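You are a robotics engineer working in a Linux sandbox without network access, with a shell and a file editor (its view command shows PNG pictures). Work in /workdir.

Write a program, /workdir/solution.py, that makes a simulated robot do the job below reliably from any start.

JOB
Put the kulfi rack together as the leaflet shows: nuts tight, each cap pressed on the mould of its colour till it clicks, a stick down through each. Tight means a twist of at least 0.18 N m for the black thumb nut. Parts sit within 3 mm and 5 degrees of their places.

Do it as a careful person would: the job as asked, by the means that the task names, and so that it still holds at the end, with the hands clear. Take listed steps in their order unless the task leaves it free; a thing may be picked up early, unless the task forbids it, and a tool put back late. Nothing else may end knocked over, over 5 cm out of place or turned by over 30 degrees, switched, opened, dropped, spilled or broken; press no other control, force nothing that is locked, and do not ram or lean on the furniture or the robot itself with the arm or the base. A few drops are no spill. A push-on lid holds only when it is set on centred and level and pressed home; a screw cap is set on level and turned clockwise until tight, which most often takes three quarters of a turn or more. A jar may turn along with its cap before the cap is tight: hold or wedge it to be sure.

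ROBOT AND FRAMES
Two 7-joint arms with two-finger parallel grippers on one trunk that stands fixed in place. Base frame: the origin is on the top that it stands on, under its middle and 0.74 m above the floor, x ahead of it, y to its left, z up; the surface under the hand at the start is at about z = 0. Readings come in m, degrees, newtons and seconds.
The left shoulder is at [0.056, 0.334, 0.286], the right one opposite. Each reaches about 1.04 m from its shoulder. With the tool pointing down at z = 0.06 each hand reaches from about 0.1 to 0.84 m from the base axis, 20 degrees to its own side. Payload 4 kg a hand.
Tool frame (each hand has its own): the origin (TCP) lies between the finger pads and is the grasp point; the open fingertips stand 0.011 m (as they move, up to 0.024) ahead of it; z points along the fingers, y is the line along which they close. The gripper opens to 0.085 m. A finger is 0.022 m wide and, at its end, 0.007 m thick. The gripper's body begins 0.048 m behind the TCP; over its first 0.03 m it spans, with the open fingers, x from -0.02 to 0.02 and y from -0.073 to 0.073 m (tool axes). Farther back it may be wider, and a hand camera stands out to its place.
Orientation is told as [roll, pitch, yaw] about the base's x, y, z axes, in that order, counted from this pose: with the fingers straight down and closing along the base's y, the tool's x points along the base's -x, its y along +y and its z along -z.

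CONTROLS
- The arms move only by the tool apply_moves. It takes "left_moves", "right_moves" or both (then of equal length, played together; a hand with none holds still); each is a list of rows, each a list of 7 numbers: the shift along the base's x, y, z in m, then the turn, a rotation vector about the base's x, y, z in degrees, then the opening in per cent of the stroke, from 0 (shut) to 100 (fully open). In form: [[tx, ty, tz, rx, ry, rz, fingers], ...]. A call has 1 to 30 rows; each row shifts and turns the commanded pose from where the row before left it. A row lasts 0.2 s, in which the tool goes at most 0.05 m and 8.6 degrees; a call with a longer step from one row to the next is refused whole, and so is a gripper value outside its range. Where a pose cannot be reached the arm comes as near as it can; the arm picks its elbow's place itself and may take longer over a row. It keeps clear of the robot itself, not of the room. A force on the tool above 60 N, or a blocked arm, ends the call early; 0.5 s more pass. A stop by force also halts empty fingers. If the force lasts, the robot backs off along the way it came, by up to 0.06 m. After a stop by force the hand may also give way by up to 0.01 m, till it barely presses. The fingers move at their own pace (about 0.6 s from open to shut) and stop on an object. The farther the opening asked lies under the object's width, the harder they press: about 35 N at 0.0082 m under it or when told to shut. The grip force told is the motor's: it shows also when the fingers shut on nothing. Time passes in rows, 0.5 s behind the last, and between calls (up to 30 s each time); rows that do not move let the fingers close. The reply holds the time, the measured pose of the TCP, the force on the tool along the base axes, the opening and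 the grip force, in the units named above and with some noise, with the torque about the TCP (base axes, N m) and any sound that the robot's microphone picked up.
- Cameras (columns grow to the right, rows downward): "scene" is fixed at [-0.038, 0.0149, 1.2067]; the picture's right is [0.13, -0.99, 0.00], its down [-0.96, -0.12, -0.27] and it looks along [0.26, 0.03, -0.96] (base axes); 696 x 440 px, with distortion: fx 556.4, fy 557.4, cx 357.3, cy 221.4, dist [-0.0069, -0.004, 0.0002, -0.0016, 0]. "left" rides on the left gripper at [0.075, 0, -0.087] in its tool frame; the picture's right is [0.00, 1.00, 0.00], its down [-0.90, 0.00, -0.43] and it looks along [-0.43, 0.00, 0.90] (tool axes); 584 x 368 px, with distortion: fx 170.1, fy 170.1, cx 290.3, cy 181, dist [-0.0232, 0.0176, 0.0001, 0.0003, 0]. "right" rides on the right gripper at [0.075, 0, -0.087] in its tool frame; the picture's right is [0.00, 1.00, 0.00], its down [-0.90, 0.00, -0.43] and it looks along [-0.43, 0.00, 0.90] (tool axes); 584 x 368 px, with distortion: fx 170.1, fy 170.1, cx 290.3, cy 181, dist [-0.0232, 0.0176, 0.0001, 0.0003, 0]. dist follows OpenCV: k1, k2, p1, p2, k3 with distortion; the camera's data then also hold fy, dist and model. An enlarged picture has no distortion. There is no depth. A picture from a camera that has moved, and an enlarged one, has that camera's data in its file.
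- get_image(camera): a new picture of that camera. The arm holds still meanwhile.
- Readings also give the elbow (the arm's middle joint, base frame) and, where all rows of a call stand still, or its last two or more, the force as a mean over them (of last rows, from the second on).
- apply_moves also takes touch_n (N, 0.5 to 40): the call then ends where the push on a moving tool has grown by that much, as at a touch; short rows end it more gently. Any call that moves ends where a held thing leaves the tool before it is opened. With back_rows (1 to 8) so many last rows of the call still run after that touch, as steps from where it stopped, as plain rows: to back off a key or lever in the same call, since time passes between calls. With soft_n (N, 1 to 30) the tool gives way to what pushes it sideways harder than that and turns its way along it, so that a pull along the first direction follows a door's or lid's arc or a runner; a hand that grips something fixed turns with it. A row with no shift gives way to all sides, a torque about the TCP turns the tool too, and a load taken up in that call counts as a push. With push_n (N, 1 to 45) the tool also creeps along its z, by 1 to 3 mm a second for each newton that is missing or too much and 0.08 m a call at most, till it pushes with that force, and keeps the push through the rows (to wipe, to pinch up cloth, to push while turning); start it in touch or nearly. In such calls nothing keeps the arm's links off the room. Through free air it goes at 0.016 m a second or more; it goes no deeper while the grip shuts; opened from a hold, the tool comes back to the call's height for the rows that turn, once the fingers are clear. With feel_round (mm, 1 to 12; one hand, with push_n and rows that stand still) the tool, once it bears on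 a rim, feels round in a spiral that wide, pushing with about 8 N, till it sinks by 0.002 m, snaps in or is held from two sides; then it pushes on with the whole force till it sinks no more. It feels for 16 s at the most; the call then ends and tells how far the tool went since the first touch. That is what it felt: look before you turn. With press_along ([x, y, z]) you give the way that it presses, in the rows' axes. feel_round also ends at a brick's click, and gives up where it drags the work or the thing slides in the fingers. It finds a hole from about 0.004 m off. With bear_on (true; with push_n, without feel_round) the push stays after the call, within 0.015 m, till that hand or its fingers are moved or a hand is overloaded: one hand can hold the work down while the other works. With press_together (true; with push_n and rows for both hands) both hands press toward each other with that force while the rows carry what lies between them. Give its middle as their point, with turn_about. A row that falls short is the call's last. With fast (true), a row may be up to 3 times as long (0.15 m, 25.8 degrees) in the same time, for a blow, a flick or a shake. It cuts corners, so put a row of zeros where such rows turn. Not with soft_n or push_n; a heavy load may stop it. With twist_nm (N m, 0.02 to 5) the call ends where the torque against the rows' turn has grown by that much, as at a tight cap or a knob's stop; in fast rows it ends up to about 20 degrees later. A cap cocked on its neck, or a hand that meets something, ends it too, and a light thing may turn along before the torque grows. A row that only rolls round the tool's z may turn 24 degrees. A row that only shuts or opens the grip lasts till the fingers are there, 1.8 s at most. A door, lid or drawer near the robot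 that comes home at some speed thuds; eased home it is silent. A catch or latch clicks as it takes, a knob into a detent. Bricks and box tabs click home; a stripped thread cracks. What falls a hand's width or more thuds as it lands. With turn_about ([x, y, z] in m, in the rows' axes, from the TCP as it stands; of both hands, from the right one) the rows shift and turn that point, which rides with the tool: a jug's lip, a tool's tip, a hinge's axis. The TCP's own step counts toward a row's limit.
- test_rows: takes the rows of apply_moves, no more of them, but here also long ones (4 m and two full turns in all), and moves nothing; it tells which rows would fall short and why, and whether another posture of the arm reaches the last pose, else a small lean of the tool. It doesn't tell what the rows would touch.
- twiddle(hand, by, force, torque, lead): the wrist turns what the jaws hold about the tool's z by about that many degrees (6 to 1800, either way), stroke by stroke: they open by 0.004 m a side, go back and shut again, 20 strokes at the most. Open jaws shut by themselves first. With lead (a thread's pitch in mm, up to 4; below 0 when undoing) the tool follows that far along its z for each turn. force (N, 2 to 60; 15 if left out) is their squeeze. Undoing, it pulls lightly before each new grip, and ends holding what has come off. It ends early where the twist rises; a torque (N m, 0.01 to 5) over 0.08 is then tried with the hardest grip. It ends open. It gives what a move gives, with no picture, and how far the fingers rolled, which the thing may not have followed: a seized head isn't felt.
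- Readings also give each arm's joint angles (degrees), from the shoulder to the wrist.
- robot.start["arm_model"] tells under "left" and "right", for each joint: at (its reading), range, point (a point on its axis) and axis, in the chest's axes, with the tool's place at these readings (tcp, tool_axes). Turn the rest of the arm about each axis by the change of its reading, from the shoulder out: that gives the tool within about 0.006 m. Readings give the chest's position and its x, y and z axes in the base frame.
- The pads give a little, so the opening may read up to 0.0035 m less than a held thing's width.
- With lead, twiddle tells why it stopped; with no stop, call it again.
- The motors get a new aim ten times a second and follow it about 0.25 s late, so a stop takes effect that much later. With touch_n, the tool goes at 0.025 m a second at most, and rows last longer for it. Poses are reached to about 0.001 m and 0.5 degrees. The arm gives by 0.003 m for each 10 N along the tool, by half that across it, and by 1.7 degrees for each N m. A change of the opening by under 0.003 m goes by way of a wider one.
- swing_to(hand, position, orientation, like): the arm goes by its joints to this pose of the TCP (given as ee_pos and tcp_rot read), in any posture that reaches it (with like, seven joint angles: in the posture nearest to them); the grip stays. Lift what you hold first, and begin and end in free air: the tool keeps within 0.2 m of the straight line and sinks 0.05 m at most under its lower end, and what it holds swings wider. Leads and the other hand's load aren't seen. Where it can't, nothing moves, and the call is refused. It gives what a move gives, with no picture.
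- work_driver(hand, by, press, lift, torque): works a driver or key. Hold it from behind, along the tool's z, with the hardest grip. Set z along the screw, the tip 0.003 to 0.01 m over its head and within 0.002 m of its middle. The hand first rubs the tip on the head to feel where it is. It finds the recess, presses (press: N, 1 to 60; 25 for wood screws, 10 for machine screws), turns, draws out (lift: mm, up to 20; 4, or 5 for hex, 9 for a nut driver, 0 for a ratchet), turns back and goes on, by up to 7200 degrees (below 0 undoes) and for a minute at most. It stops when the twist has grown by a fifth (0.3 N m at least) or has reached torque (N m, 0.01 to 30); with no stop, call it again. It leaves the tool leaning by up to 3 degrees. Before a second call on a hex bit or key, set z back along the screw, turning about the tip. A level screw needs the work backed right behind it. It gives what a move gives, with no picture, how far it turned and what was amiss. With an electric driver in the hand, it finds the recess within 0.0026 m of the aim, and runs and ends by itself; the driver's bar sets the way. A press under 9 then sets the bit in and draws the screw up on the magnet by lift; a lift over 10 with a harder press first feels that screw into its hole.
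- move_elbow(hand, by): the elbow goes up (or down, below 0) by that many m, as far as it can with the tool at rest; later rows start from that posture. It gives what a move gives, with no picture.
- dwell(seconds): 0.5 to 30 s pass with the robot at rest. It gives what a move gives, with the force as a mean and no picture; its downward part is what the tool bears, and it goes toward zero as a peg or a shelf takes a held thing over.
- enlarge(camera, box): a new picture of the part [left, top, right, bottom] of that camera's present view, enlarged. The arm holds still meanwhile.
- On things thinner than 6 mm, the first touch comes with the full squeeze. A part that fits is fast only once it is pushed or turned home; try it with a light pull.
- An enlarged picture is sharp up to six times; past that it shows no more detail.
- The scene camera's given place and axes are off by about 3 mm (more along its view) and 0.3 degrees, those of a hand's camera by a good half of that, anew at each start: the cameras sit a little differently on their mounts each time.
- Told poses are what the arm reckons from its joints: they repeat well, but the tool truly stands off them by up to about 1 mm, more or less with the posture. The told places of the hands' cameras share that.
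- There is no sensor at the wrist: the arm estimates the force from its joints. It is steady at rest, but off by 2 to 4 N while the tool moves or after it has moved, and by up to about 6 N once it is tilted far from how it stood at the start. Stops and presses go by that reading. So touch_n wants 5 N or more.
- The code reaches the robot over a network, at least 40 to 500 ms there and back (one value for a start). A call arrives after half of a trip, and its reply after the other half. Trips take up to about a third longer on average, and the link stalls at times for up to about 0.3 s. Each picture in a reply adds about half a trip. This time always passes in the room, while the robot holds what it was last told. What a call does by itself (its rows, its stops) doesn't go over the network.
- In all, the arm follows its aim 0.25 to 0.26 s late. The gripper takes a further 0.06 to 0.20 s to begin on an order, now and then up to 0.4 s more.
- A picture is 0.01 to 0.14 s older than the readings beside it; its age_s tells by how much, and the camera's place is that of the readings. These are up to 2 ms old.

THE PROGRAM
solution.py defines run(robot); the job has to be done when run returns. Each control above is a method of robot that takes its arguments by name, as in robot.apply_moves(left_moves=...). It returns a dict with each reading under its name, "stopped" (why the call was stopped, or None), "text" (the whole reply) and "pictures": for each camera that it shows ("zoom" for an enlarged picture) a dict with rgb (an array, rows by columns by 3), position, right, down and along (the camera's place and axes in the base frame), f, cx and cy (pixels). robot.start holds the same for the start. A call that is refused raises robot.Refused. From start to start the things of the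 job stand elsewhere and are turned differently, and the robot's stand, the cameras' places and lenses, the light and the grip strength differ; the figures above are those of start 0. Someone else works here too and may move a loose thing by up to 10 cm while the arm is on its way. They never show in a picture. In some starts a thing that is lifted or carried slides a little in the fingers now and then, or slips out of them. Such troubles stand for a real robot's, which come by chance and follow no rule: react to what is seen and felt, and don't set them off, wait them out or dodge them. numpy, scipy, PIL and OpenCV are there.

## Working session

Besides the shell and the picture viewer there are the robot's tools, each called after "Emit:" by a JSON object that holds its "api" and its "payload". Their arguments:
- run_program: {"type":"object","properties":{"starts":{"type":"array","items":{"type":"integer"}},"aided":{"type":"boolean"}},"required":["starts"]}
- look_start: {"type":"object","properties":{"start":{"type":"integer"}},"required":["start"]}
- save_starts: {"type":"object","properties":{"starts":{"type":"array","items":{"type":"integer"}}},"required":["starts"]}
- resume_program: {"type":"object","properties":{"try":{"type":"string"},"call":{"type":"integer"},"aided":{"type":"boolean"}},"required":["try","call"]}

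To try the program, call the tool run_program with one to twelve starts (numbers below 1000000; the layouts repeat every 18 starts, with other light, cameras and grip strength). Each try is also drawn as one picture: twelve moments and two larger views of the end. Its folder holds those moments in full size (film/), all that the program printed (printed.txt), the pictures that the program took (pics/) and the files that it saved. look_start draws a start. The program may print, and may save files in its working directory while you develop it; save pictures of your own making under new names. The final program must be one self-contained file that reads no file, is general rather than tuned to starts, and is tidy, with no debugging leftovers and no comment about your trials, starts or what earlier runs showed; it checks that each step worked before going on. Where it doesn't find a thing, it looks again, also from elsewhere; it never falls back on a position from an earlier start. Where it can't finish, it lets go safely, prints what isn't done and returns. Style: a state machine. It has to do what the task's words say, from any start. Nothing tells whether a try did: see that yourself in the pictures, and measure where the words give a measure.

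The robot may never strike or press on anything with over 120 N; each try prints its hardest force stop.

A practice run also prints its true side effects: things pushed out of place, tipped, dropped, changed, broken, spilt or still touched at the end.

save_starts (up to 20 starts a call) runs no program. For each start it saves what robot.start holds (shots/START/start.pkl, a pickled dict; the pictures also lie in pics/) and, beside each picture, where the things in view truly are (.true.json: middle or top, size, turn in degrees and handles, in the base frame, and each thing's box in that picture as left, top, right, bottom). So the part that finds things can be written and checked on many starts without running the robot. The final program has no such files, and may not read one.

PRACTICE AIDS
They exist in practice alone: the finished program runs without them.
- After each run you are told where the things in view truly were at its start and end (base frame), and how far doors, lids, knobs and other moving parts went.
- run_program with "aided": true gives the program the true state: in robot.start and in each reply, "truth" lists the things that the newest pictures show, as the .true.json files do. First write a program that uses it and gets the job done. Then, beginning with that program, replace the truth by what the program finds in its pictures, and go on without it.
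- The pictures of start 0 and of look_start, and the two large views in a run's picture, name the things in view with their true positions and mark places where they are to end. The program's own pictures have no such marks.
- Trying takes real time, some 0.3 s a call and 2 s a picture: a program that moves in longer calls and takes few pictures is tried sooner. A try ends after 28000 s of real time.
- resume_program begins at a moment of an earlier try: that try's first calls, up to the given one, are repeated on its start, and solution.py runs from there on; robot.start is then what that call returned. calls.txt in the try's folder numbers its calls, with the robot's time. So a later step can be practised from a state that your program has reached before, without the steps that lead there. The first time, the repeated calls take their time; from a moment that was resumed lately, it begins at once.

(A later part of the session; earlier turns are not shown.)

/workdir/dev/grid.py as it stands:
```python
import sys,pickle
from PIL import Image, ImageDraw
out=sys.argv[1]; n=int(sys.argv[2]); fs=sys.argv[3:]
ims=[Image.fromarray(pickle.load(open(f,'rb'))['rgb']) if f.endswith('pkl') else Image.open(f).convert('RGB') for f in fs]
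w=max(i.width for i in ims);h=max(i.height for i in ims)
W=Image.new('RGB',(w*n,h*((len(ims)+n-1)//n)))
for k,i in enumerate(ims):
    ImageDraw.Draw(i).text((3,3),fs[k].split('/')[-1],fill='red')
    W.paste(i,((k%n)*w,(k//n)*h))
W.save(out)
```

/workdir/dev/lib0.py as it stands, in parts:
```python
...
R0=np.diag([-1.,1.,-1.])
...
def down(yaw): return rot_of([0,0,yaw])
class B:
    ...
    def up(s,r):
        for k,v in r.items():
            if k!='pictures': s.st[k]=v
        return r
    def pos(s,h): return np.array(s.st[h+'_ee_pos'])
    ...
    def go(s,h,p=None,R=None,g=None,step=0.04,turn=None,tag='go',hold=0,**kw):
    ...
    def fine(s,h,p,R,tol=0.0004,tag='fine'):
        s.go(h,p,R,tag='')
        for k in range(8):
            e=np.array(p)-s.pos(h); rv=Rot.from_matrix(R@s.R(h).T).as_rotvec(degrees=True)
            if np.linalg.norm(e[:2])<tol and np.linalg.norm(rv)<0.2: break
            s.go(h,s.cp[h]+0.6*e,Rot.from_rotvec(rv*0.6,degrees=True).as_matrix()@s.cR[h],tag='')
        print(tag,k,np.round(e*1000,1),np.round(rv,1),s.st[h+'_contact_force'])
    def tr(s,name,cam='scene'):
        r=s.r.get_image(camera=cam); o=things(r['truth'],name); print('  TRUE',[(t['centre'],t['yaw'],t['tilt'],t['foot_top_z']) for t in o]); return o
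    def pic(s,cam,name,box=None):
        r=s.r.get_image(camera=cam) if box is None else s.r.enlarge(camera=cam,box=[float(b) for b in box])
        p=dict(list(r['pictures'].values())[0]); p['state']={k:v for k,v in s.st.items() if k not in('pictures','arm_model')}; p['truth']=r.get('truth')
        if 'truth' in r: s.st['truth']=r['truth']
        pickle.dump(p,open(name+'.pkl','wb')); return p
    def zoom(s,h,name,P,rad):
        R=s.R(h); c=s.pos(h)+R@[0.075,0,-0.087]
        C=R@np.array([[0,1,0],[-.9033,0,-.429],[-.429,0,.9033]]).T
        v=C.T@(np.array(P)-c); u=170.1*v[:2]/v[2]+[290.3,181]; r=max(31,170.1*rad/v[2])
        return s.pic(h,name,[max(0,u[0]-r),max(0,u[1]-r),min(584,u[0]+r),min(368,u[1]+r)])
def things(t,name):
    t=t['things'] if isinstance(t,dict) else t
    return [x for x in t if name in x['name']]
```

View /workdir/dev/g.png

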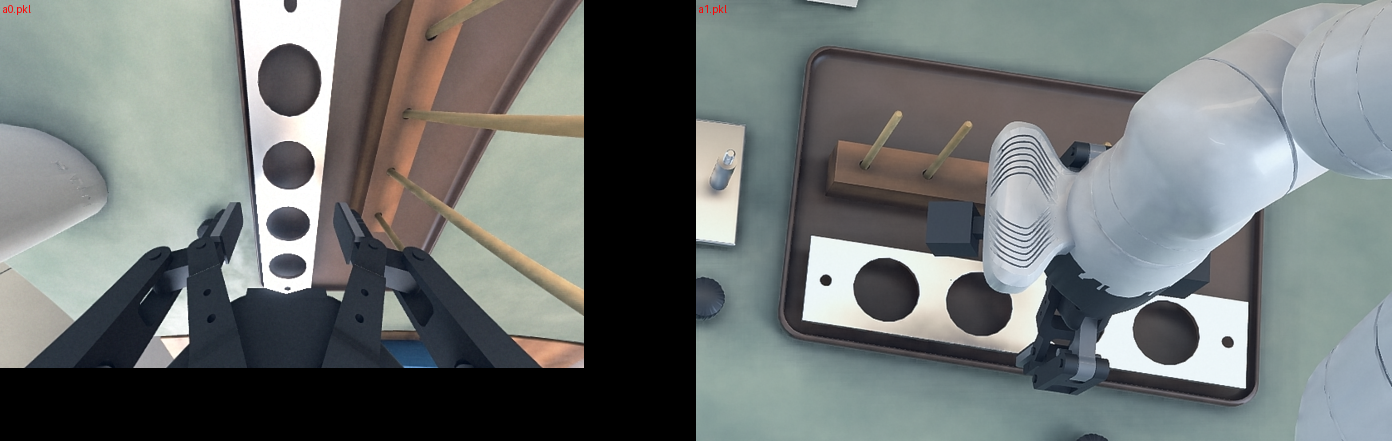

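```bash
cd /workdir
cat >> dev/lib0.py <<'E'
def Rz(a): return Rot.from_euler('z',a,degrees=True).as_matrix()
def Ry(a): return Rot.from_euler('y',a,degrees=True).as_matrix()
def lean(yaw,l): return down(yaw)@Ry(l)
def natural(h,p,R):
    s=1 if h=='left' else -1
    w=np.array(p)-R[:,2]*0.3095-[0.06,0.33*s,0.286]; d=np.linalg.norm(w); a,b=.4208,.3143
    q4=np.degrees(np.arccos((d*d-a*a-b*b)/(2*a*b))); az=np.degrees(np.arctan2(w[1],w[0]))
    q2=np.degrees(np.arccos(w[2]/d)-np.arccos((a*a+d*d-b*b)/(2*a*d)))
    M=(Rz(az)@Ry(q2+q4)).T@R@np.diag([-1,-1,1.])
    q5,q6,q7=Rot.from_matrix(M).as_euler('ZYZ',degrees=True)
    return [float(x) for x in(-s*az,q2,0,q4,s*q5,q6,s*q7)]
def swing(b,h,p,R):
    q=natural(h,p,R)
    r=b.up(b.r.swing_to(hand=h,position=[float(x) for x in p],orientation=[float(x) for x in Rot.from_matrix(R@R0).as_euler('xyz',degrees=True)],like=q))
    b.cp[h]=np.array(p,float); b.cR[h]=R
    print('swing',b.st['t'],np.round(q),b.st[h+'_joint angles'],np.round((b.pos(h)-p)*1000,1),r['stopped'])
E
cat dev/lib0.py > solution.py; cat >> solution.py <<'E'
def run(robot):
    b=B(robot); T=robot.start['truth']; h='right'
    base=things(T,'base')[0]; g=things(T,'guide')[0]
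    swing(b,'left',[0.3,0.5,0.3],down(180))
    swing(b,h,[0.33,-0.2,0.27],down(180))
    for hh in('left','right'):
        for gg in(100,50,0):
            b.go(hh,g=gg,tag=''); w=0.085*gg/200+0.004
            for sg in((-1,1) if gg else (0,)): b.zoom(hh,f'f_{hh}{gg}_{sg}',b.pos(hh)+b.R(hh)@[0.011,sg*w,0],0.01)
        b.go(hh,g=100,tag='')
    c=np.array(base['centre']); a=np.radians(base['yaw']); ax=np.array([np.cos(a),np.sin(a),0])
    for k,yaw in enumerate((270,200,130,90)):
        b.go(h,[c[0],c[1],0.14],down(yaw),tag='')
        print(b.st['right_joint angles'],np.round(natural(h,b.pos(h),b.R(h))))
        b.zoom(h,f'b{k}_a',c+ax*0.09-[0,0,.005],0.06); b.zoom(h,f'b{k}_b',c-ax*0.09-[0,0,.005],0.06)
    n=np.array(things(T,'nut')[0]['centre'])
    for k,(yaw,l) in enumerate(((100,0),(190,0),(280,0),(280,25))):
        b.go(h,[n[0],n[1],0.11],lean(yaw,l),tag=''); b.zoom(h,f'n{k}',n,0.015); b.zoom(h,f'p{k}',c+ax*0.123+[0,0,0.01],0.035)
    b.go(h,[n[0],n[1],0.2],down(270),tag='')
    c=np.array(g['centre'])
    for k,yaw in enumerate((270,180,90,30)):
        b.go(h,[c[0],c[1],0.17],down(yaw),tag='')
        b.zoom(h,f'g{k}_a',c+[0.02,0.08,0],0.09); b.zoom(h,f'g{k}_b',c+[0.02,-0.08,0],0.09)
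    b.go(h,[0.3,-0.3,0.3],down(90),tag='')
    h='left'
    for nm,z in(('green mould cap',0.08),('orange kulfi',0.13)):
        c=np.array(things(T,nm)[0]['centre']); b.go(h,[c[0],c[1],0.25],down(180),tag='')
        for k,(yaw,l) in enumerate(((180,0),(100,0),(270,0),(270,30))):
            if 'cap' in nm and yaw==100: yaw=330
            b.go(h,[c[0],c[1],z],lean(yaw,l),tag=''); b.zoom(h,f'{nm[0]}{nm[-1]}{k}',c,0.04)
        b.go(h,[c[0],c[1],0.25],down(180),tag='')
    b.go(h,[0.3,0.5,0.3],down(180),tag='')
    h='right'
    R=np.array([[1,0,0],[0,0,-1],[0,1,0.]]).T
    swing(b,h,[0.3,0.1,0.35],R); b.pic('scene','h0',[150,60,520,290])
    swing(b,h,[0.3,0.1,0.35],R@Rz(90)); b.pic('scene','h1',[150,60,520,290])
E
```

```text
(no output)
```

Emit:
{"api": "run_program", "payload": {"starts": [12], "aided": true}}

```text
start 12: the program ran to its end; ended at 139 s after 83 calls; force stops 0; side effects: none; picture: runs/009_start12/film.png
truly, at the start (base frame, m): kulfi rack base middle [0.354, -0.027, 0.031], turned -91.0 degrees; holed guide middle [0.284, -0.347, 0.022], turned -92.0 degrees; pink kulfi mould middle [0.103, 0.219, 0.035], turned 70.0 degrees; bamboo stick middle [0.363, -0.24, 0.069], turned -92.0 degrees; green kulfi mould middle [0.365, 0.514, 0.035], turned 15.0 degrees; bamboo stick middle [0.361, -0.28, 0.069], turned -92.0 degrees; orange kulfi mould middle [0.278, 0.32, 0.039], turned 176.0 degrees; bamboo stick middle [0.36, -0.32, 0.069], turned -92.0 degrees; blue kulfi mould middle [0.266, 0.102, 0.035], turned -6.0 degrees; bamboo stick middle [0.358, -0.36, 0.069], turned -92.0 degrees; black thumb nut middle [0.272, -0.148, 0.009], turned -59.0 degrees; black thumb nut middle [0.2, -0.393, 0.009], turned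 -13.0 degrees; pink mould cap middle [0.304, 0.245, 0.016], turned -8.0 degrees; green mould cap middle [0.508, 0.238, 0.012], turned -62.0 degrees; orange mould cap middle [0.592, 0.387, 0.012], turned -23.0 degrees; blue mould cap middle [0.186, 0.266, 0.012], turned 166.0 degrees
truly, at the end (base frame, m): kulfi rack base middle [0.354, -0.027, 0.031], turned -91.0 degrees; holed guide middle [0.284, -0.347, 0.022], turned -92.0 degrees; pink kulfi mould middle [0.103, 0.219, 0.035], turned 70.0 degrees; bamboo stick middle [0.363, -0.24, 0.069], turned -92.0 degrees; green kulfi mould middle [0.365, 0.514, 0.035], turned 15.0 degrees; orange kulfi mould middle [0.278, 0.32, 0.039], turned 176.0 degrees; bamboo stick middle [0.36, -0.32, 0.069], turned -92.0 degrees; blue kulfi mould middle [0.266, 0.102, 0.035], turned -6.0 degrees; bamboo stick middle [0.358, -0.36, 0.069], turned -92.0 degrees; black thumb nut middle [0.272, -0.148, 0.009], turned -59.0 degrees; black thumb nut middle [0.2, -0.393, 0.009], turned -13.0 degrees; pink mould cap middle [0.304, 0.245, 0.016], turned -8.0 degrees; green mould cap middle [0.508, 0.238, 0.012], turned -62.0 degrees; orange mould cap middle [0.592, 0.387, 0.012], turned -23.0 degrees; blue mould cap middle [0.186, 0.266, 0.012], turned 166.0 degrees; black tray middle [0.339, 0.285, 0.006], turned -90.0 degrees
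swing 6.6 [-35.  -1.   0. 109.   0.  72.  35.] [-45.3, -0.4, -9.9, 108.3, 0.1, 72.0, 35.5] [ 0.3 -0.4  0.3] None
swing 16.1 [ 26.   2.   0. 112.  -0.  66. -26.] [16.2, 1.9, -9.5, 112.0, 0.4, 66.1, -25.6] [ 0.1 -0.3 -0.1] None
[27.0, 29.8, -26.8, 104.8, 17.2, 49.4, 27.9] [ 46.  27.   0. 105.   0.  48.  44.]
[39.9, 27.4, -8.1, 105.1, 4.9, 48.1, -30.5] [ 46.  27.   0. 105.  -0.  48. -26.]
[52.9, 26.8, 10.2, 105.8, -6.4, 48.0, -89.4] [ 46.  27.   0. 106.  -0.  48. -96.]
[60.6, 27.4, 20.9, 106.3, -12.6, 48.5, -123.5] [  46.   27.    0.  106.    0.   47. -136.]
swing 131.8 [  27.   28.    0.  139. -116.   84.   79.] [25.3, 28.3, -1.6, 139.1, -116.0, 83.7, 78.6] [-0.3 -0.3  0.2] None
swing 137.9 [  27.   28.    0.  139. -116.   84.  -11.] [26.4, 28.0, -0.2, 139.2, -116.1, 84.1, -11.2] [ 0.1 -0.3  0. ] None
```

```bash
cd /workdir; cd $(ls -d runs/*/ | tail -1); pwd; python3 ../../dev/grid.py ../../dev/g.png 2 h?.pkl; python3 ../../dev/grid.py ../../dev/g2.png 3 gp0.pkl gp3.pkl oi3.pkl n3.pkl p1.pkl g3_b.pkl f_left100_1.pkl f_right50_-1.pkl f_right0_0.pkl
```

```text
/workdir/runs/009_start12
```

View /workdir/dev/g.png

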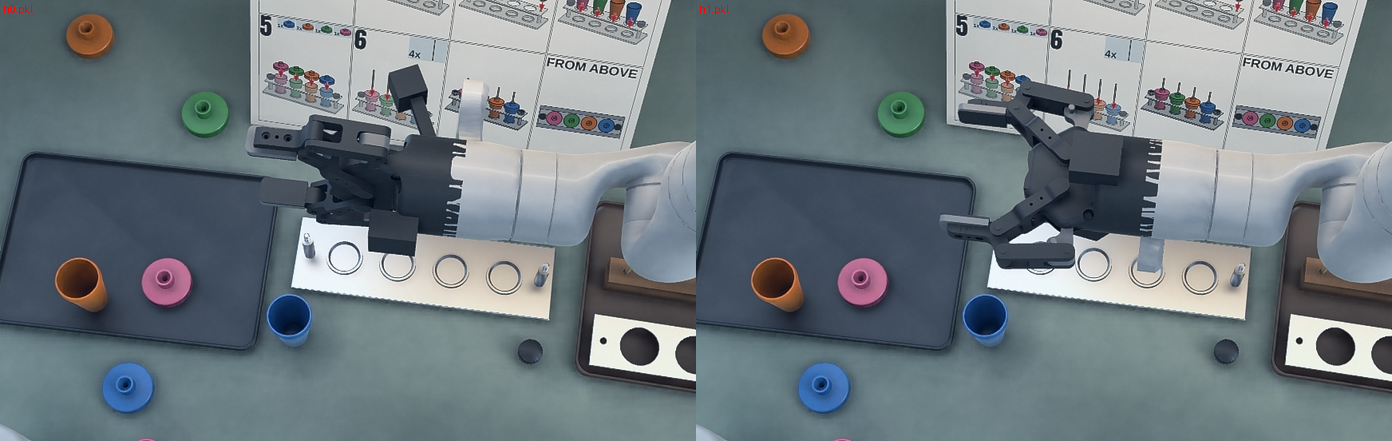

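View /workdir/dev/g2.png

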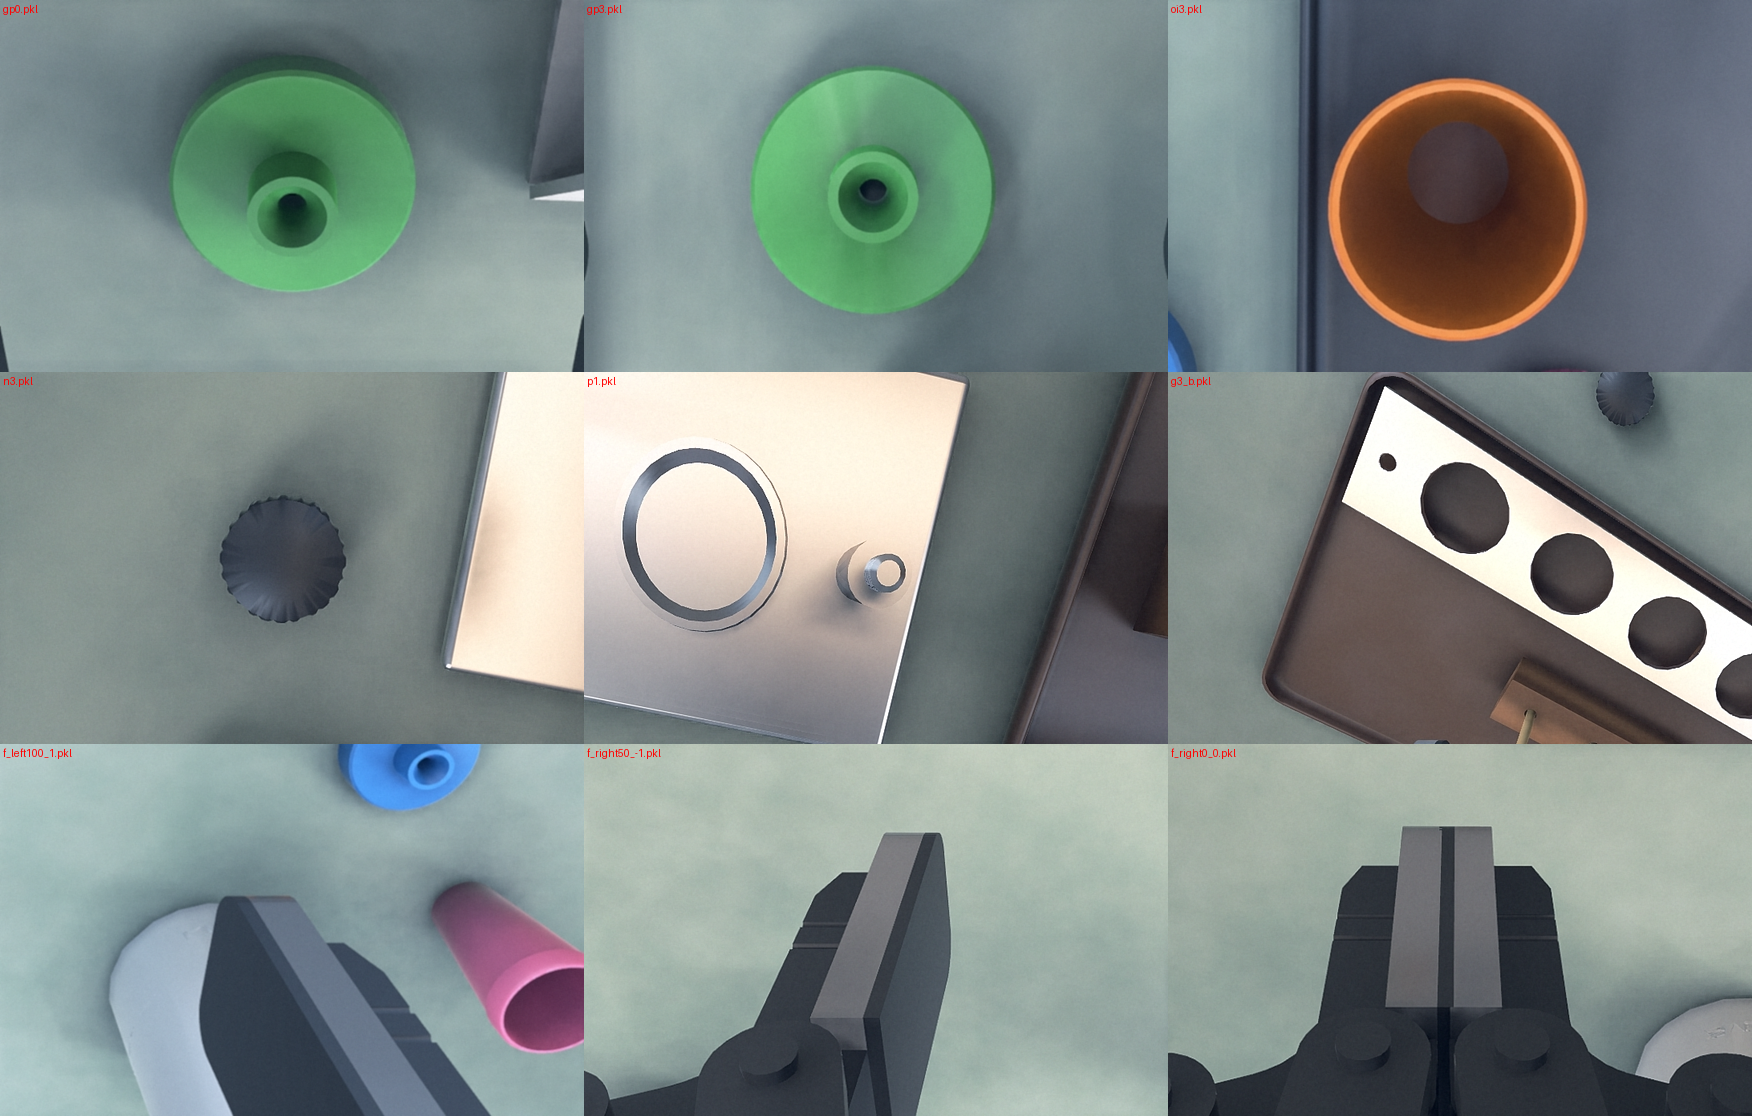

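```bash
cd /workdir; cat > dev/ba.py <<'E'
import numpy as np,pickle,cv2,glob
from scipy.spatial.transform import Rotation as Rot
from scipy.optimize import least_squares
from scipy.ndimage import map_coordinates,gaussian_filter1d
np.set_printoptions(precision=2,suppress=True,linewidth=160)
CAM=np.array([[0,1,0],[-.9033,0,-.429],[-.429,0,.9033]]).T
def load(f):
    p=pickle.load(open(f,'rb')); p['R']=Rot.from_matrix(np.c_[p['right'],p['down'],p['along']]).as_matrix(); p['im']=p['rgb'].astype(np.float32); p['name']=f.split('/')[-1]
    p['Rt']=p['R']@CAM.T; p['tcp']=p['position']*1000-p['Rt']@[75,0,-87]; return p
def campos(v,q): return v['position']*1000+v['Rt']@[q['cx'],q['cy'],q['cz']]
def proj(v,q,X):
    R=v['Rt']@Rot.from_rotvec([q['ra'],q['rb'],q['rc']],degrees=True).as_matrix()@CAM
    c=(X-campos(v,q))@R; return v['f']*c[:,:2]/c[:,2:]+[v['cx'],v['cy']]
def circ(x,y,z,r,n=48,a0=0,a1=2*np.pi):
    a=np.linspace(a0,a1,n,endpoint=False); return np.c_[x+r*np.cos(a),y+r*np.sin(a),a*0+z],np.c_[-np.sin(a),np.cos(a),a*0]
def line(a,b,n=30):
    a,b=np.array(a,float),np.array(b,float); t=np.linspace(.06,.94,n)[:,None]; return a+t*(b-a),np.tile((b-a)/np.linalg.norm(b-a),(n,1))
def cat(L,R=np.eye(3),t=0): return np.vstack([l[0] for l in L])@R.T+t,np.vstack([l[1] for l in L])@R.T
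def Rz(a): return Rot.from_euler('z',a,degrees=True).as_matrix()
def fit(items,q,free,ranges=(14,8,5,3,3),thr=6):
    for rg in ranges:
        obs=[]
        for v,fn in items:
            X,T=fn(q,v); u=proj(v,q,X); d=proj(v,q,X+T*.1)-u; d/=np.linalg.norm(d,axis=1)[:,None]; n=np.c_[-d[:,1],d[:,0]]
            s=np.arange(-rg-3,rg+3.01,.25); S=u[:,None]+n[:,None]*s[None,:,None]
            pr=sum(cv2.remap(v['im'],(S[...,0]+k*d[:,:1]).astype('f4'),(S[...,1]+k*d[:,1:]).astype('f4'),cv2.INTER_LINEAR) for k in(-1,0,1))/3
            g=np.linalg.norm(gaussian_filter1d(pr,3,axis=1,order=1),axis=2)*4; g[:,:12]=0;g[:,-12:]=0
            k=g.argmax(1); ok=(g.max(1)>thr)&(k>12)&(k<len(s)-13)&(S.min(1)>1).all(1)&(S.max(1)<[v['im'].shape[1]-2,v['im'].shape[0]-2]).all(1)
            obs.append((ok,(u+n*s[k][:,None])[ok],n[ok]))
        def res(x,split=False):
            qq=dict(q,**dict(zip(free,x)))
            r=[((proj(v,qq,fn(qq,v)[0])[ok]-m)*n).sum(1) for (v,fn),(ok,m,n) in zip(items,obs)]
            return r if split else np.concatenate(r)
        o=least_squares(res,[q[k] for k in free],loss='cauchy',f_scale=max(.4,rg/8),diff_step=None); q=dict(q,**dict(zip(free,o.x)))
    print({k:round(float(q[k]),2) for k in free}); print([(v['name'][:-4],len(r),round(float(np.median(abs(r))),2)) for (v,fn),r in zip(items,res(o.x,True)) if len(r)])
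    return q
def draw(items,q,out,nc=3):
    ims=[]
    for v,fn in items:
        im=v['rgb'].copy()
        for u in proj(v,q,fn(q,v)[0]):
            if np.abs(u).max()<5000: cv2.circle(im,tuple(int(x) for x in np.round(u*8)),6,(255,0,0),-1,cv2.LINE_AA,3)
        ims.append(im)
    while len(ims)%nc: ims.append(ims[0]*0)
    cv2.imwrite(out,np.vstack([np.hstack(ims[i:i+nc]) for i in range(0,len(ims),nc)])[...,::-1])
E
cat > dev/ba1.py <<'E'
from ba import *
D='/workdir/runs/009_start12/'
def guide(q,v):
    L,W,z=q['gL'],q['gW'],q['gz']
    return cat([circ(k*q['gp'],0,z,q['gr']) for k in(-1.5,-.5,.5,1.5)]+[circ(k*q['gs'],0,z,q['gh'],20) for k in(-1,1)]+[line([-L,s*W,z],[L,s*W,z],60) for s in(-1,1)]+[line([s*L,-W,z],[s*L,W,z]) for s in(-1,1)],Rz(q['ga']),[q['gx'],q['gy'],0])
def base(q,v):
    L,W,z=q['bL'],q['bW'],q['bz']
    return cat([circ(k*q['bp'],0,z,q['br']) for k in(-1.5,-.5,.5,1.5)]+[circ(k*q['bp'],0,q['bz2'],q['br2']) for k in(-1.5,-.5,.5,1.5)]+[circ(k*q['bs'],0,q['sz'],q['sr'],16) for k in(-1,1)]+[circ(k*q['bs'],0,q['pz'],q['pr'],20) for k in(-1,1)]+[line([-L,s*W,z],[L,s*W,z],60) for s in(-1,1)]+[line([s*L,-W,z],[s*L,W,z]) for s in(-1,1)],Rz(q['ba']),[q['bx'],q['by'],0])
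q=dict(cx=0,cy=0,cz=0,ra=0,rb=0,rc=0,gL=137,gW=28,gz=24,gp=57,gr=20.5,gs=123,gh=3.6,ga=-92,gx=284,gy=-347,bL=139.5,bW=41.5,bz=6,bp=57,br=15,bz2=10,br2=17.5,bs=123,sz=62.5,sr=2,pz=46,pr=6,ba=-91,bx=354,by=-27)
G=[(load(f),guide) for f in sorted(glob.glob(D+'g?_?.pkl'))]
B=[(load(f),base) for f in sorted(glob.glob(D+'b?_?.pkl'))+sorted(glob.glob(D+'p?.pkl'))]
cam=['cx','cy','cz','ra','rb','rc']
q=fit(G,q,cam[:3]+['gx','gy','ga'])
q=fit(G,q,cam+['gx','gy','ga','gW','gp','gr','gs','gh'],(3,3))
q=fit(B,q,['bx','by','ba'],(8,5))
q=fit(B,q,['bx','by','ba','bL','bW','bz','bp','br','bz2','br2','bs','sz','sr','pz','pr'],(4,3,2,2))
q=fit(G+B,q,[k for k in q if k not in('gL',)],(2,2))
pickle.dump(q,open('q.pkl','wb'))
draw([B[0],B[3],B[8],B[9],B[10],G[4]],q,'g.png')
E
cd dev; python3 ba1.py
```

```text
{'cx': 1.74, 'cy': 2.18, 'cz': -3.82, 'gx': 284.16, 'gy': -348.07, 'ga': -92.76}
[('g0_a', 189, 0.46), ('g0_b', 196, 0.74), ('g1_a', 263, 0.32), ('g1_b', 266, 0.27), ('g2_a', 211, 0.7), ('g2_b', 203, 0.73), ('g3_a', 237, 0.58), ('g3_b', 296, 0.55)]
{'cx': 0.55, 'cy': 14.27, 'cz': -3.81, 'ra': 0.02, 'rb': -0.02, 'rc': 9.07, 'gx': 284.24, 'gy': -347.95, 'ga': -101.83, 'gW': 27.81, 'gp': 58.06, 'gr': 20.59, 'gs': 125.1, 'gh': 3.73}
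[('g0_a', 221, 0.24), ('g0_b', 216, 0.27), ('g1_a', 286, 0.23), ('g1_b', 285, 0.23), ('g2_a', 218, 0.23), ('g2_b', 221, 0.24), ('g3_a', 258, 0.25), ('g3_b', 318, 0.2)]
{'bx': 353.49, 'by': -27.29, 'ba': -91.84}
[('b0_a', 60, 2.14), ('b0_b', 61, 2.79), ('b1_a', 115, 2.29), ('b1_b', 100, 2.21), ('b2_a', 122, 2.33), ('b2_b', 80, 2.48), ('b3_a', 62, 2.49), ('b3_b', 64, 2.81), ('p0', 25, 3.18), ('p1', 20, 1.98), ('p2', 10, 3.93), ('p3', 10, 1.33)]
{'bx': 353.04, 'by': -27.45, 'ba': -92.0, 'bL': 139.84, 'bW': 42.38, 'bz': 6.35, 'bp': 57.3, 'br': 15.42, 'bz2': 10.67, 'br2': 17.61, 'bs': 122.35, 'sz': 65.53, 'sr': 2.34, 'pz': 47.8, 'pr': 6.03}
[('b0_a', 29, 1.0), ('b0_b', 31, 0.65), ('b1_a', 83, 0.9), ('b1_b', 59, 0.81), ('b2_a', 93, 0.88), ('b2_b', 43, 0.95), ('b3_a', 47, 0.94), ('b3_b', 33, 1.11), ('p0', 8, 0.33), ('p1', 12, 0.74), ('p2', 7, 0.21), ('p3', 7, 0.58)]
{'cx': 0.46, 'cy': 14.22, 'cz': -3.67, 'ra': 0.01, 'rb': 0.0, 'rc': 9.06, 'gW': 27.8, 'gz': 23.86, 'gp': 58.05, 'gr': 20.59, 'gs': 125.07, 'gh': 3.72, 'ga': -101.82, 'gx': 284.24, 'gy': -347.94, 'bL': 139.83, 'bW': 42.42, 'bz': 6.16, 'bp': 57.33, 'br': 15.49, 'bz2': 10.46, 'br2': 17.62, 'bs': 122.32, 'sz': 65.45, 'sr': 2.38, 'pz': 47.63, 'pr': 6.07, 'ba': -92.01, 'bx': 353.05, 'by': -27.46}
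[('g0_a', 223, 0.25), ('g0_b', 218, 0.26), ('g1_a', 286, 0.24), ('g1_b', 285, 0.24), ('g2_a', 219, 0.25), ('g2_b', 221, 0.25), ('g3_a', 258, 0.25), ('g3_b', 318, 0.24), ('b0_a', 31, 1.02), ('b0_b', 34, 0.68), ('b1_a', 83, 0.9), ('b1_b', 60, 0.82), ('b2_a', 93, 0.83), ('b2_b', 43, 1.03), ('b3_a', 53, 1.06), ('b3_b', 31, 0.81), ('p0', 8, 0.38), ('p1', 14, 0.52), ('p2', 6, 0.19), ('p3', 6, 0.5)]
```

View /workdir/dev/g.png

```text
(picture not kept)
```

```bash
cd /workdir/dev; sed -i "s/q=fit(G,q,cam+\['gx'/q=fit(G,q,cam[:5]+['gx'/; s/bp=57,br=15,bz2=10,br2=17.5,bs=123/bp=58,br=15,bz2=10,br2=17.5,bs=125/" ba1.py; cat >> ba1.py <<'E'
def nut(q,v):
    c=campos(v,q)-[q['nx'],q['ny'],0]; a=np.arctan2(c[1],c[0])
    return cat([circ(0,0,q['nz1'],q['nr'],60,a+1.6,a+4.7),circ(0,0,q['nz0'],q['nr'],60,a-1.3,a+1.3)],t=[q['nx'],q['ny'],0])
N=[(load(f),nut) for f in sorted(glob.glob(D+'n?.pkl'))]
q=fit(N,dict(q,nx=272,ny=-148,nz0=6,nz1=18,nr=13),['nx','ny','nz0','nz1','nr'],thr=3)
def cap(q,v):
    c=campos(v,q)-[q['kx'],q['ky'],0]; a=np.arctan2(c[1],c[0])
    return cat([circ(0,0,q['kz1'],q['kr1'],60),circ(0,0,24,q['kr2'],30),circ(0,0,24,q['kr3'],30)]+([circ(0,0,0,q['kr0'],40,a-1.1,a+1.1),circ(0,0,q['kz0'],q['kr0'],40,a-1.1,a+1.1)] if np.hypot(*c[:2])>40 else [circ(0,0,q['kz0'],q['kr0'],80)]),t=[q['kx'],q['ky'],0])
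def mould(q,v):
    c=campos(v,q)-[q['mx'],q['my'],0]; a=np.arctan2(c[1],c[0])
    return cat([circ(0,0,70,q['mr1'],60),circ(0,0,70,q['mr2'],60)]+([circ(0,0,0,q['mr0'],40,a-.9,a+.9),circ(0,0,q['mz1'],q['mr1'],40,a-1.1,a+1.1)] if np.hypot(*c[:2])>40 else []),t=[q['mx'],q['my'],4])
C=[(load(f),cap) for f in sorted(glob.glob(D+'gp?.pkl'))]; M=[(load(f),mould) for f in sorted(glob.glob(D+'oi?.pkl'))]
ql=dict(q,cx=0,cy=0,cz=0,ra=0,rb=0,rc=0,kx=508,ky=238,kz1=12,kr1=25,kr2=8.5,kr3=6.5,kr0=26,kz0=10,mx=278,my=320,mr1=22.5,mr2=20.5,mr0=14.5,mz1=64)
def capi(q,v): return cat([circ(0,0,24,q['kr3'],30)],t=[q['kx'],q['ky'],0])
def moi(q,v): return cat([circ(0,0,70,q['mr2'],60)],t=[q['mx'],q['my'],4])
ql=fit([(v,moi) for v,_ in M],ql,['cx','cy','cz','mx','my','mr2'],(20,10,5,3))
ql=fit(C,ql,['kx','ky'],(5,3),thr=2)
ql=fit(C+M,ql,'cx cy cz ra rb kx ky kz1 kr1 kr2 kr3 kr0 kz0 mx my mr1 mr2 mr0 mz1'.split(),(5,3,3,2),thr=1.5)
pickle.dump((q,ql),open('q.pkl','wb'))
draw([B[3],B[9],N[0]],q,'g.png'); draw([C[0],C[3],M[0]],ql,'g2.png')
cv2.imwrite('g.png',np.vstack([cv2.imread('g.png'),cv2.imread('g2.png')]))
E
python3 ba1.py | grep -v "^\[('g0" | tail -12
```

```text
[('b0_a', 201, 2.18), ('b0_b', 252, 0.68), ('b1_a', 284, 2.41), ('b1_b', 302, 1.37), ('b2_a', 289, 1.32), ('b2_b', 237, 1.9), ('b3_a', 256, 1.07), ('b3_b', 226, 2.3), ('p0', 144, 2.97), ('p1', 152, 2.16), ('p2', 62, 2.3), ('p3', 54, 1.52)]
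{'bx': 353.95, 'by': -28.36, 'ba': -91.11, 'bL': 138.63, 'bW': 40.42, 'bz': 8.9, 'bp': 57.89, 'br': 15.11, 'bz2': 13.02, 'br2': 17.37, 'bs': 124.83, 'sz': 63.29, 'sr': 2.0, 'pz': 46.51, 'pr': 6.01}
[('b0_a', 222, 0.51), ('b0_b', 235, 0.27), ('b1_a', 266, 0.24), ('b1_b', 283, 0.25), ('b2_a', 282, 0.24), ('b2_b', 227, 0.01), ('b3_a', 230, 0.26), ('b3_b', 213, 0.25), ('p0', 85, 0.31), ('p1', 59, 0.53), ('p2', 48, 1.03), ('p3', 32, 0.47)]
{'cx': 1.98, 'cy': 1.97, 'cz': -2.94, 'ra': -0.02, 'rb': -0.02, 'rc': -0.08, 'gW': 27.84, 'gz': 22.94, 'gp': 58.11, 'gr': 20.61, 'gs': 125.2, 'gh': 3.73, 'ga': -92.67, 'gx': 284.2, 'gy': -347.97, 'bL': 138.63, 'bW': 40.48, 'bz': 7.79, 'bp': 57.96, 'br': 15.13, 'bz2': 11.92, 'br2': 17.39, 'bs': 124.86, 'sz': 62.37, 'sr': 2.01, 'pz': 45.64, 'pr': 5.97, 'ba': -91.03, 'bx': 353.95, 'by': -28.37}
{'nx': 272.57, 'ny': -149.21, 'nz0': 6.01, 'nz1': 15.94, 'nr': 12.52}
[('n0', 113, 0.53), ('n1', 108, 0.51), ('n2', 114, 0.52), ('n3', 119, 0.79)]
{'cx': 1.74, 'cy': 0.22, 'cz': -0.81, 'mx': 277.39, 'my': 319.41, 'mr2': 21.3}
[('oi0', 55, 0.36), ('oi1', 56, 0.17), ('oi2', 41, 1.77), ('oi3', 60, 0.14)]
{'kx': 507.57, 'ky': 237.77}
[('gp0', 107, 2.02), ('gp1', 122, 1.01), ('gp2', 108, 1.79), ('gp3', 117, 1.26)]
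{'cx': -1.57, 'cy': -0.14, 'cz': 1.22, 'ra': -0.16, 'rb': 0.59, 'kx': 507.11, 'ky': 237.45, 'kz1': 11.49, 'kr1': 25.46, 'kr2': 8.99, 'kr3': 6.91, 'kr0': 25.56, 'kz0': 12.03, 'mx': 276.98, 'my': 319.5, 'mr1': 22.22, 'mr2': 20.8, 'mr0': 14.49, 'mz1': 70.16}
[('gp0', 163, 0.7), ('gp1', 166, 0.26), ('gp2', 161, 0.29), ('gp3', 193, 0.67), ('oi0', 173, 0.28), ('oi1', 166, 0.7), ('oi2', 182, 0.19), ('oi3', 60, 0.83)]
```

View /workdir/dev/g.png

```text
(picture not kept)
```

```bash
cd /workdir
cat dev/lib0.py > solution.py; cat >> solution.py <<'E'
def run(robot):
    b=B(robot); T=robot.start['truth']; h='right'
    swing(b,'left',[0.3,0.5,0.3],down(180))
    R=lean(-92.6,27); z=R[:,2]; G=np.array([.2842,-.348,.022])-z*0.0115
    b.go(h,G+[0,0,.2],R,g=80,tag='')
    b.fine(h,G+[0,0,.03],R)
    b.go(h,G,R,touch_n=6,tag='down'); print(b.st['right_joint angles'])
    b.go(h,g=0,tag='grip')
    b.pic(h,'a1')
    b.go(h,G+[0,0,.03],R,step=0.01,tag='lift')
    b.go(h,G+[0,0,.15],R,tag='')
    b.tr('guide')
    R=lean(-91.03,27); z=R[:,2]; C=np.array([.35395,-.0284,0]); P=C+[0,0,.048]-z*0.0115
    b.go(h,P+[0,0,.13],R,tag='')
    b.fine(h,P+[0,0,.02],R)
    b.pic(h,'a3'); 
    b.go(h,P-[0,0,.003],R,touch_n=6,step=0.002,tag='place'); print(P)
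    b.tr('guide',h)
    b.go(h,g=80,tag='open')
    b.go(h,P+[0,0,.13],R,tag='')
    b.pic(h,'a4'); b.tr('guide',h); b.tr('base',h)
    R=down(300)
    nx,ny=.2726,-.1492
    b.go(h,[nx,ny,0.2],R,g=50,tag='')
    b.fine(h,[nx,ny,0.05],R)
    b.fine(h,[nx,ny,0.030],R)
    b.go(h,g=0,tag='grip')
    b.go(h,[nx,ny,0.13],R,tag='')
    a=np.radians(-91.03); P=C[:2]+0.125*np.array([np.cos(a),np.sin(a)])
    b.go(h,[*P,0.125],R,tag='')
    b.zoom(h,'n1',b.pos(h)-[0,0,0.05],0.05)
    b.fine(h,[*P,0.097],R)
    b.go(h,[*P,0.07],R,touch_n=5,step=0.001,tag='touch')
    b.tr('nut',h)
    for k in range(5):
        b.go(h,turn=-50,push_n=5,tag='turn')
    b.zoom(h,'n2',b.pos(h)-[0,0,0.03],0.03); b.tr('nut',h); b.tr('base',h)
E
```

```text
(no output)
```

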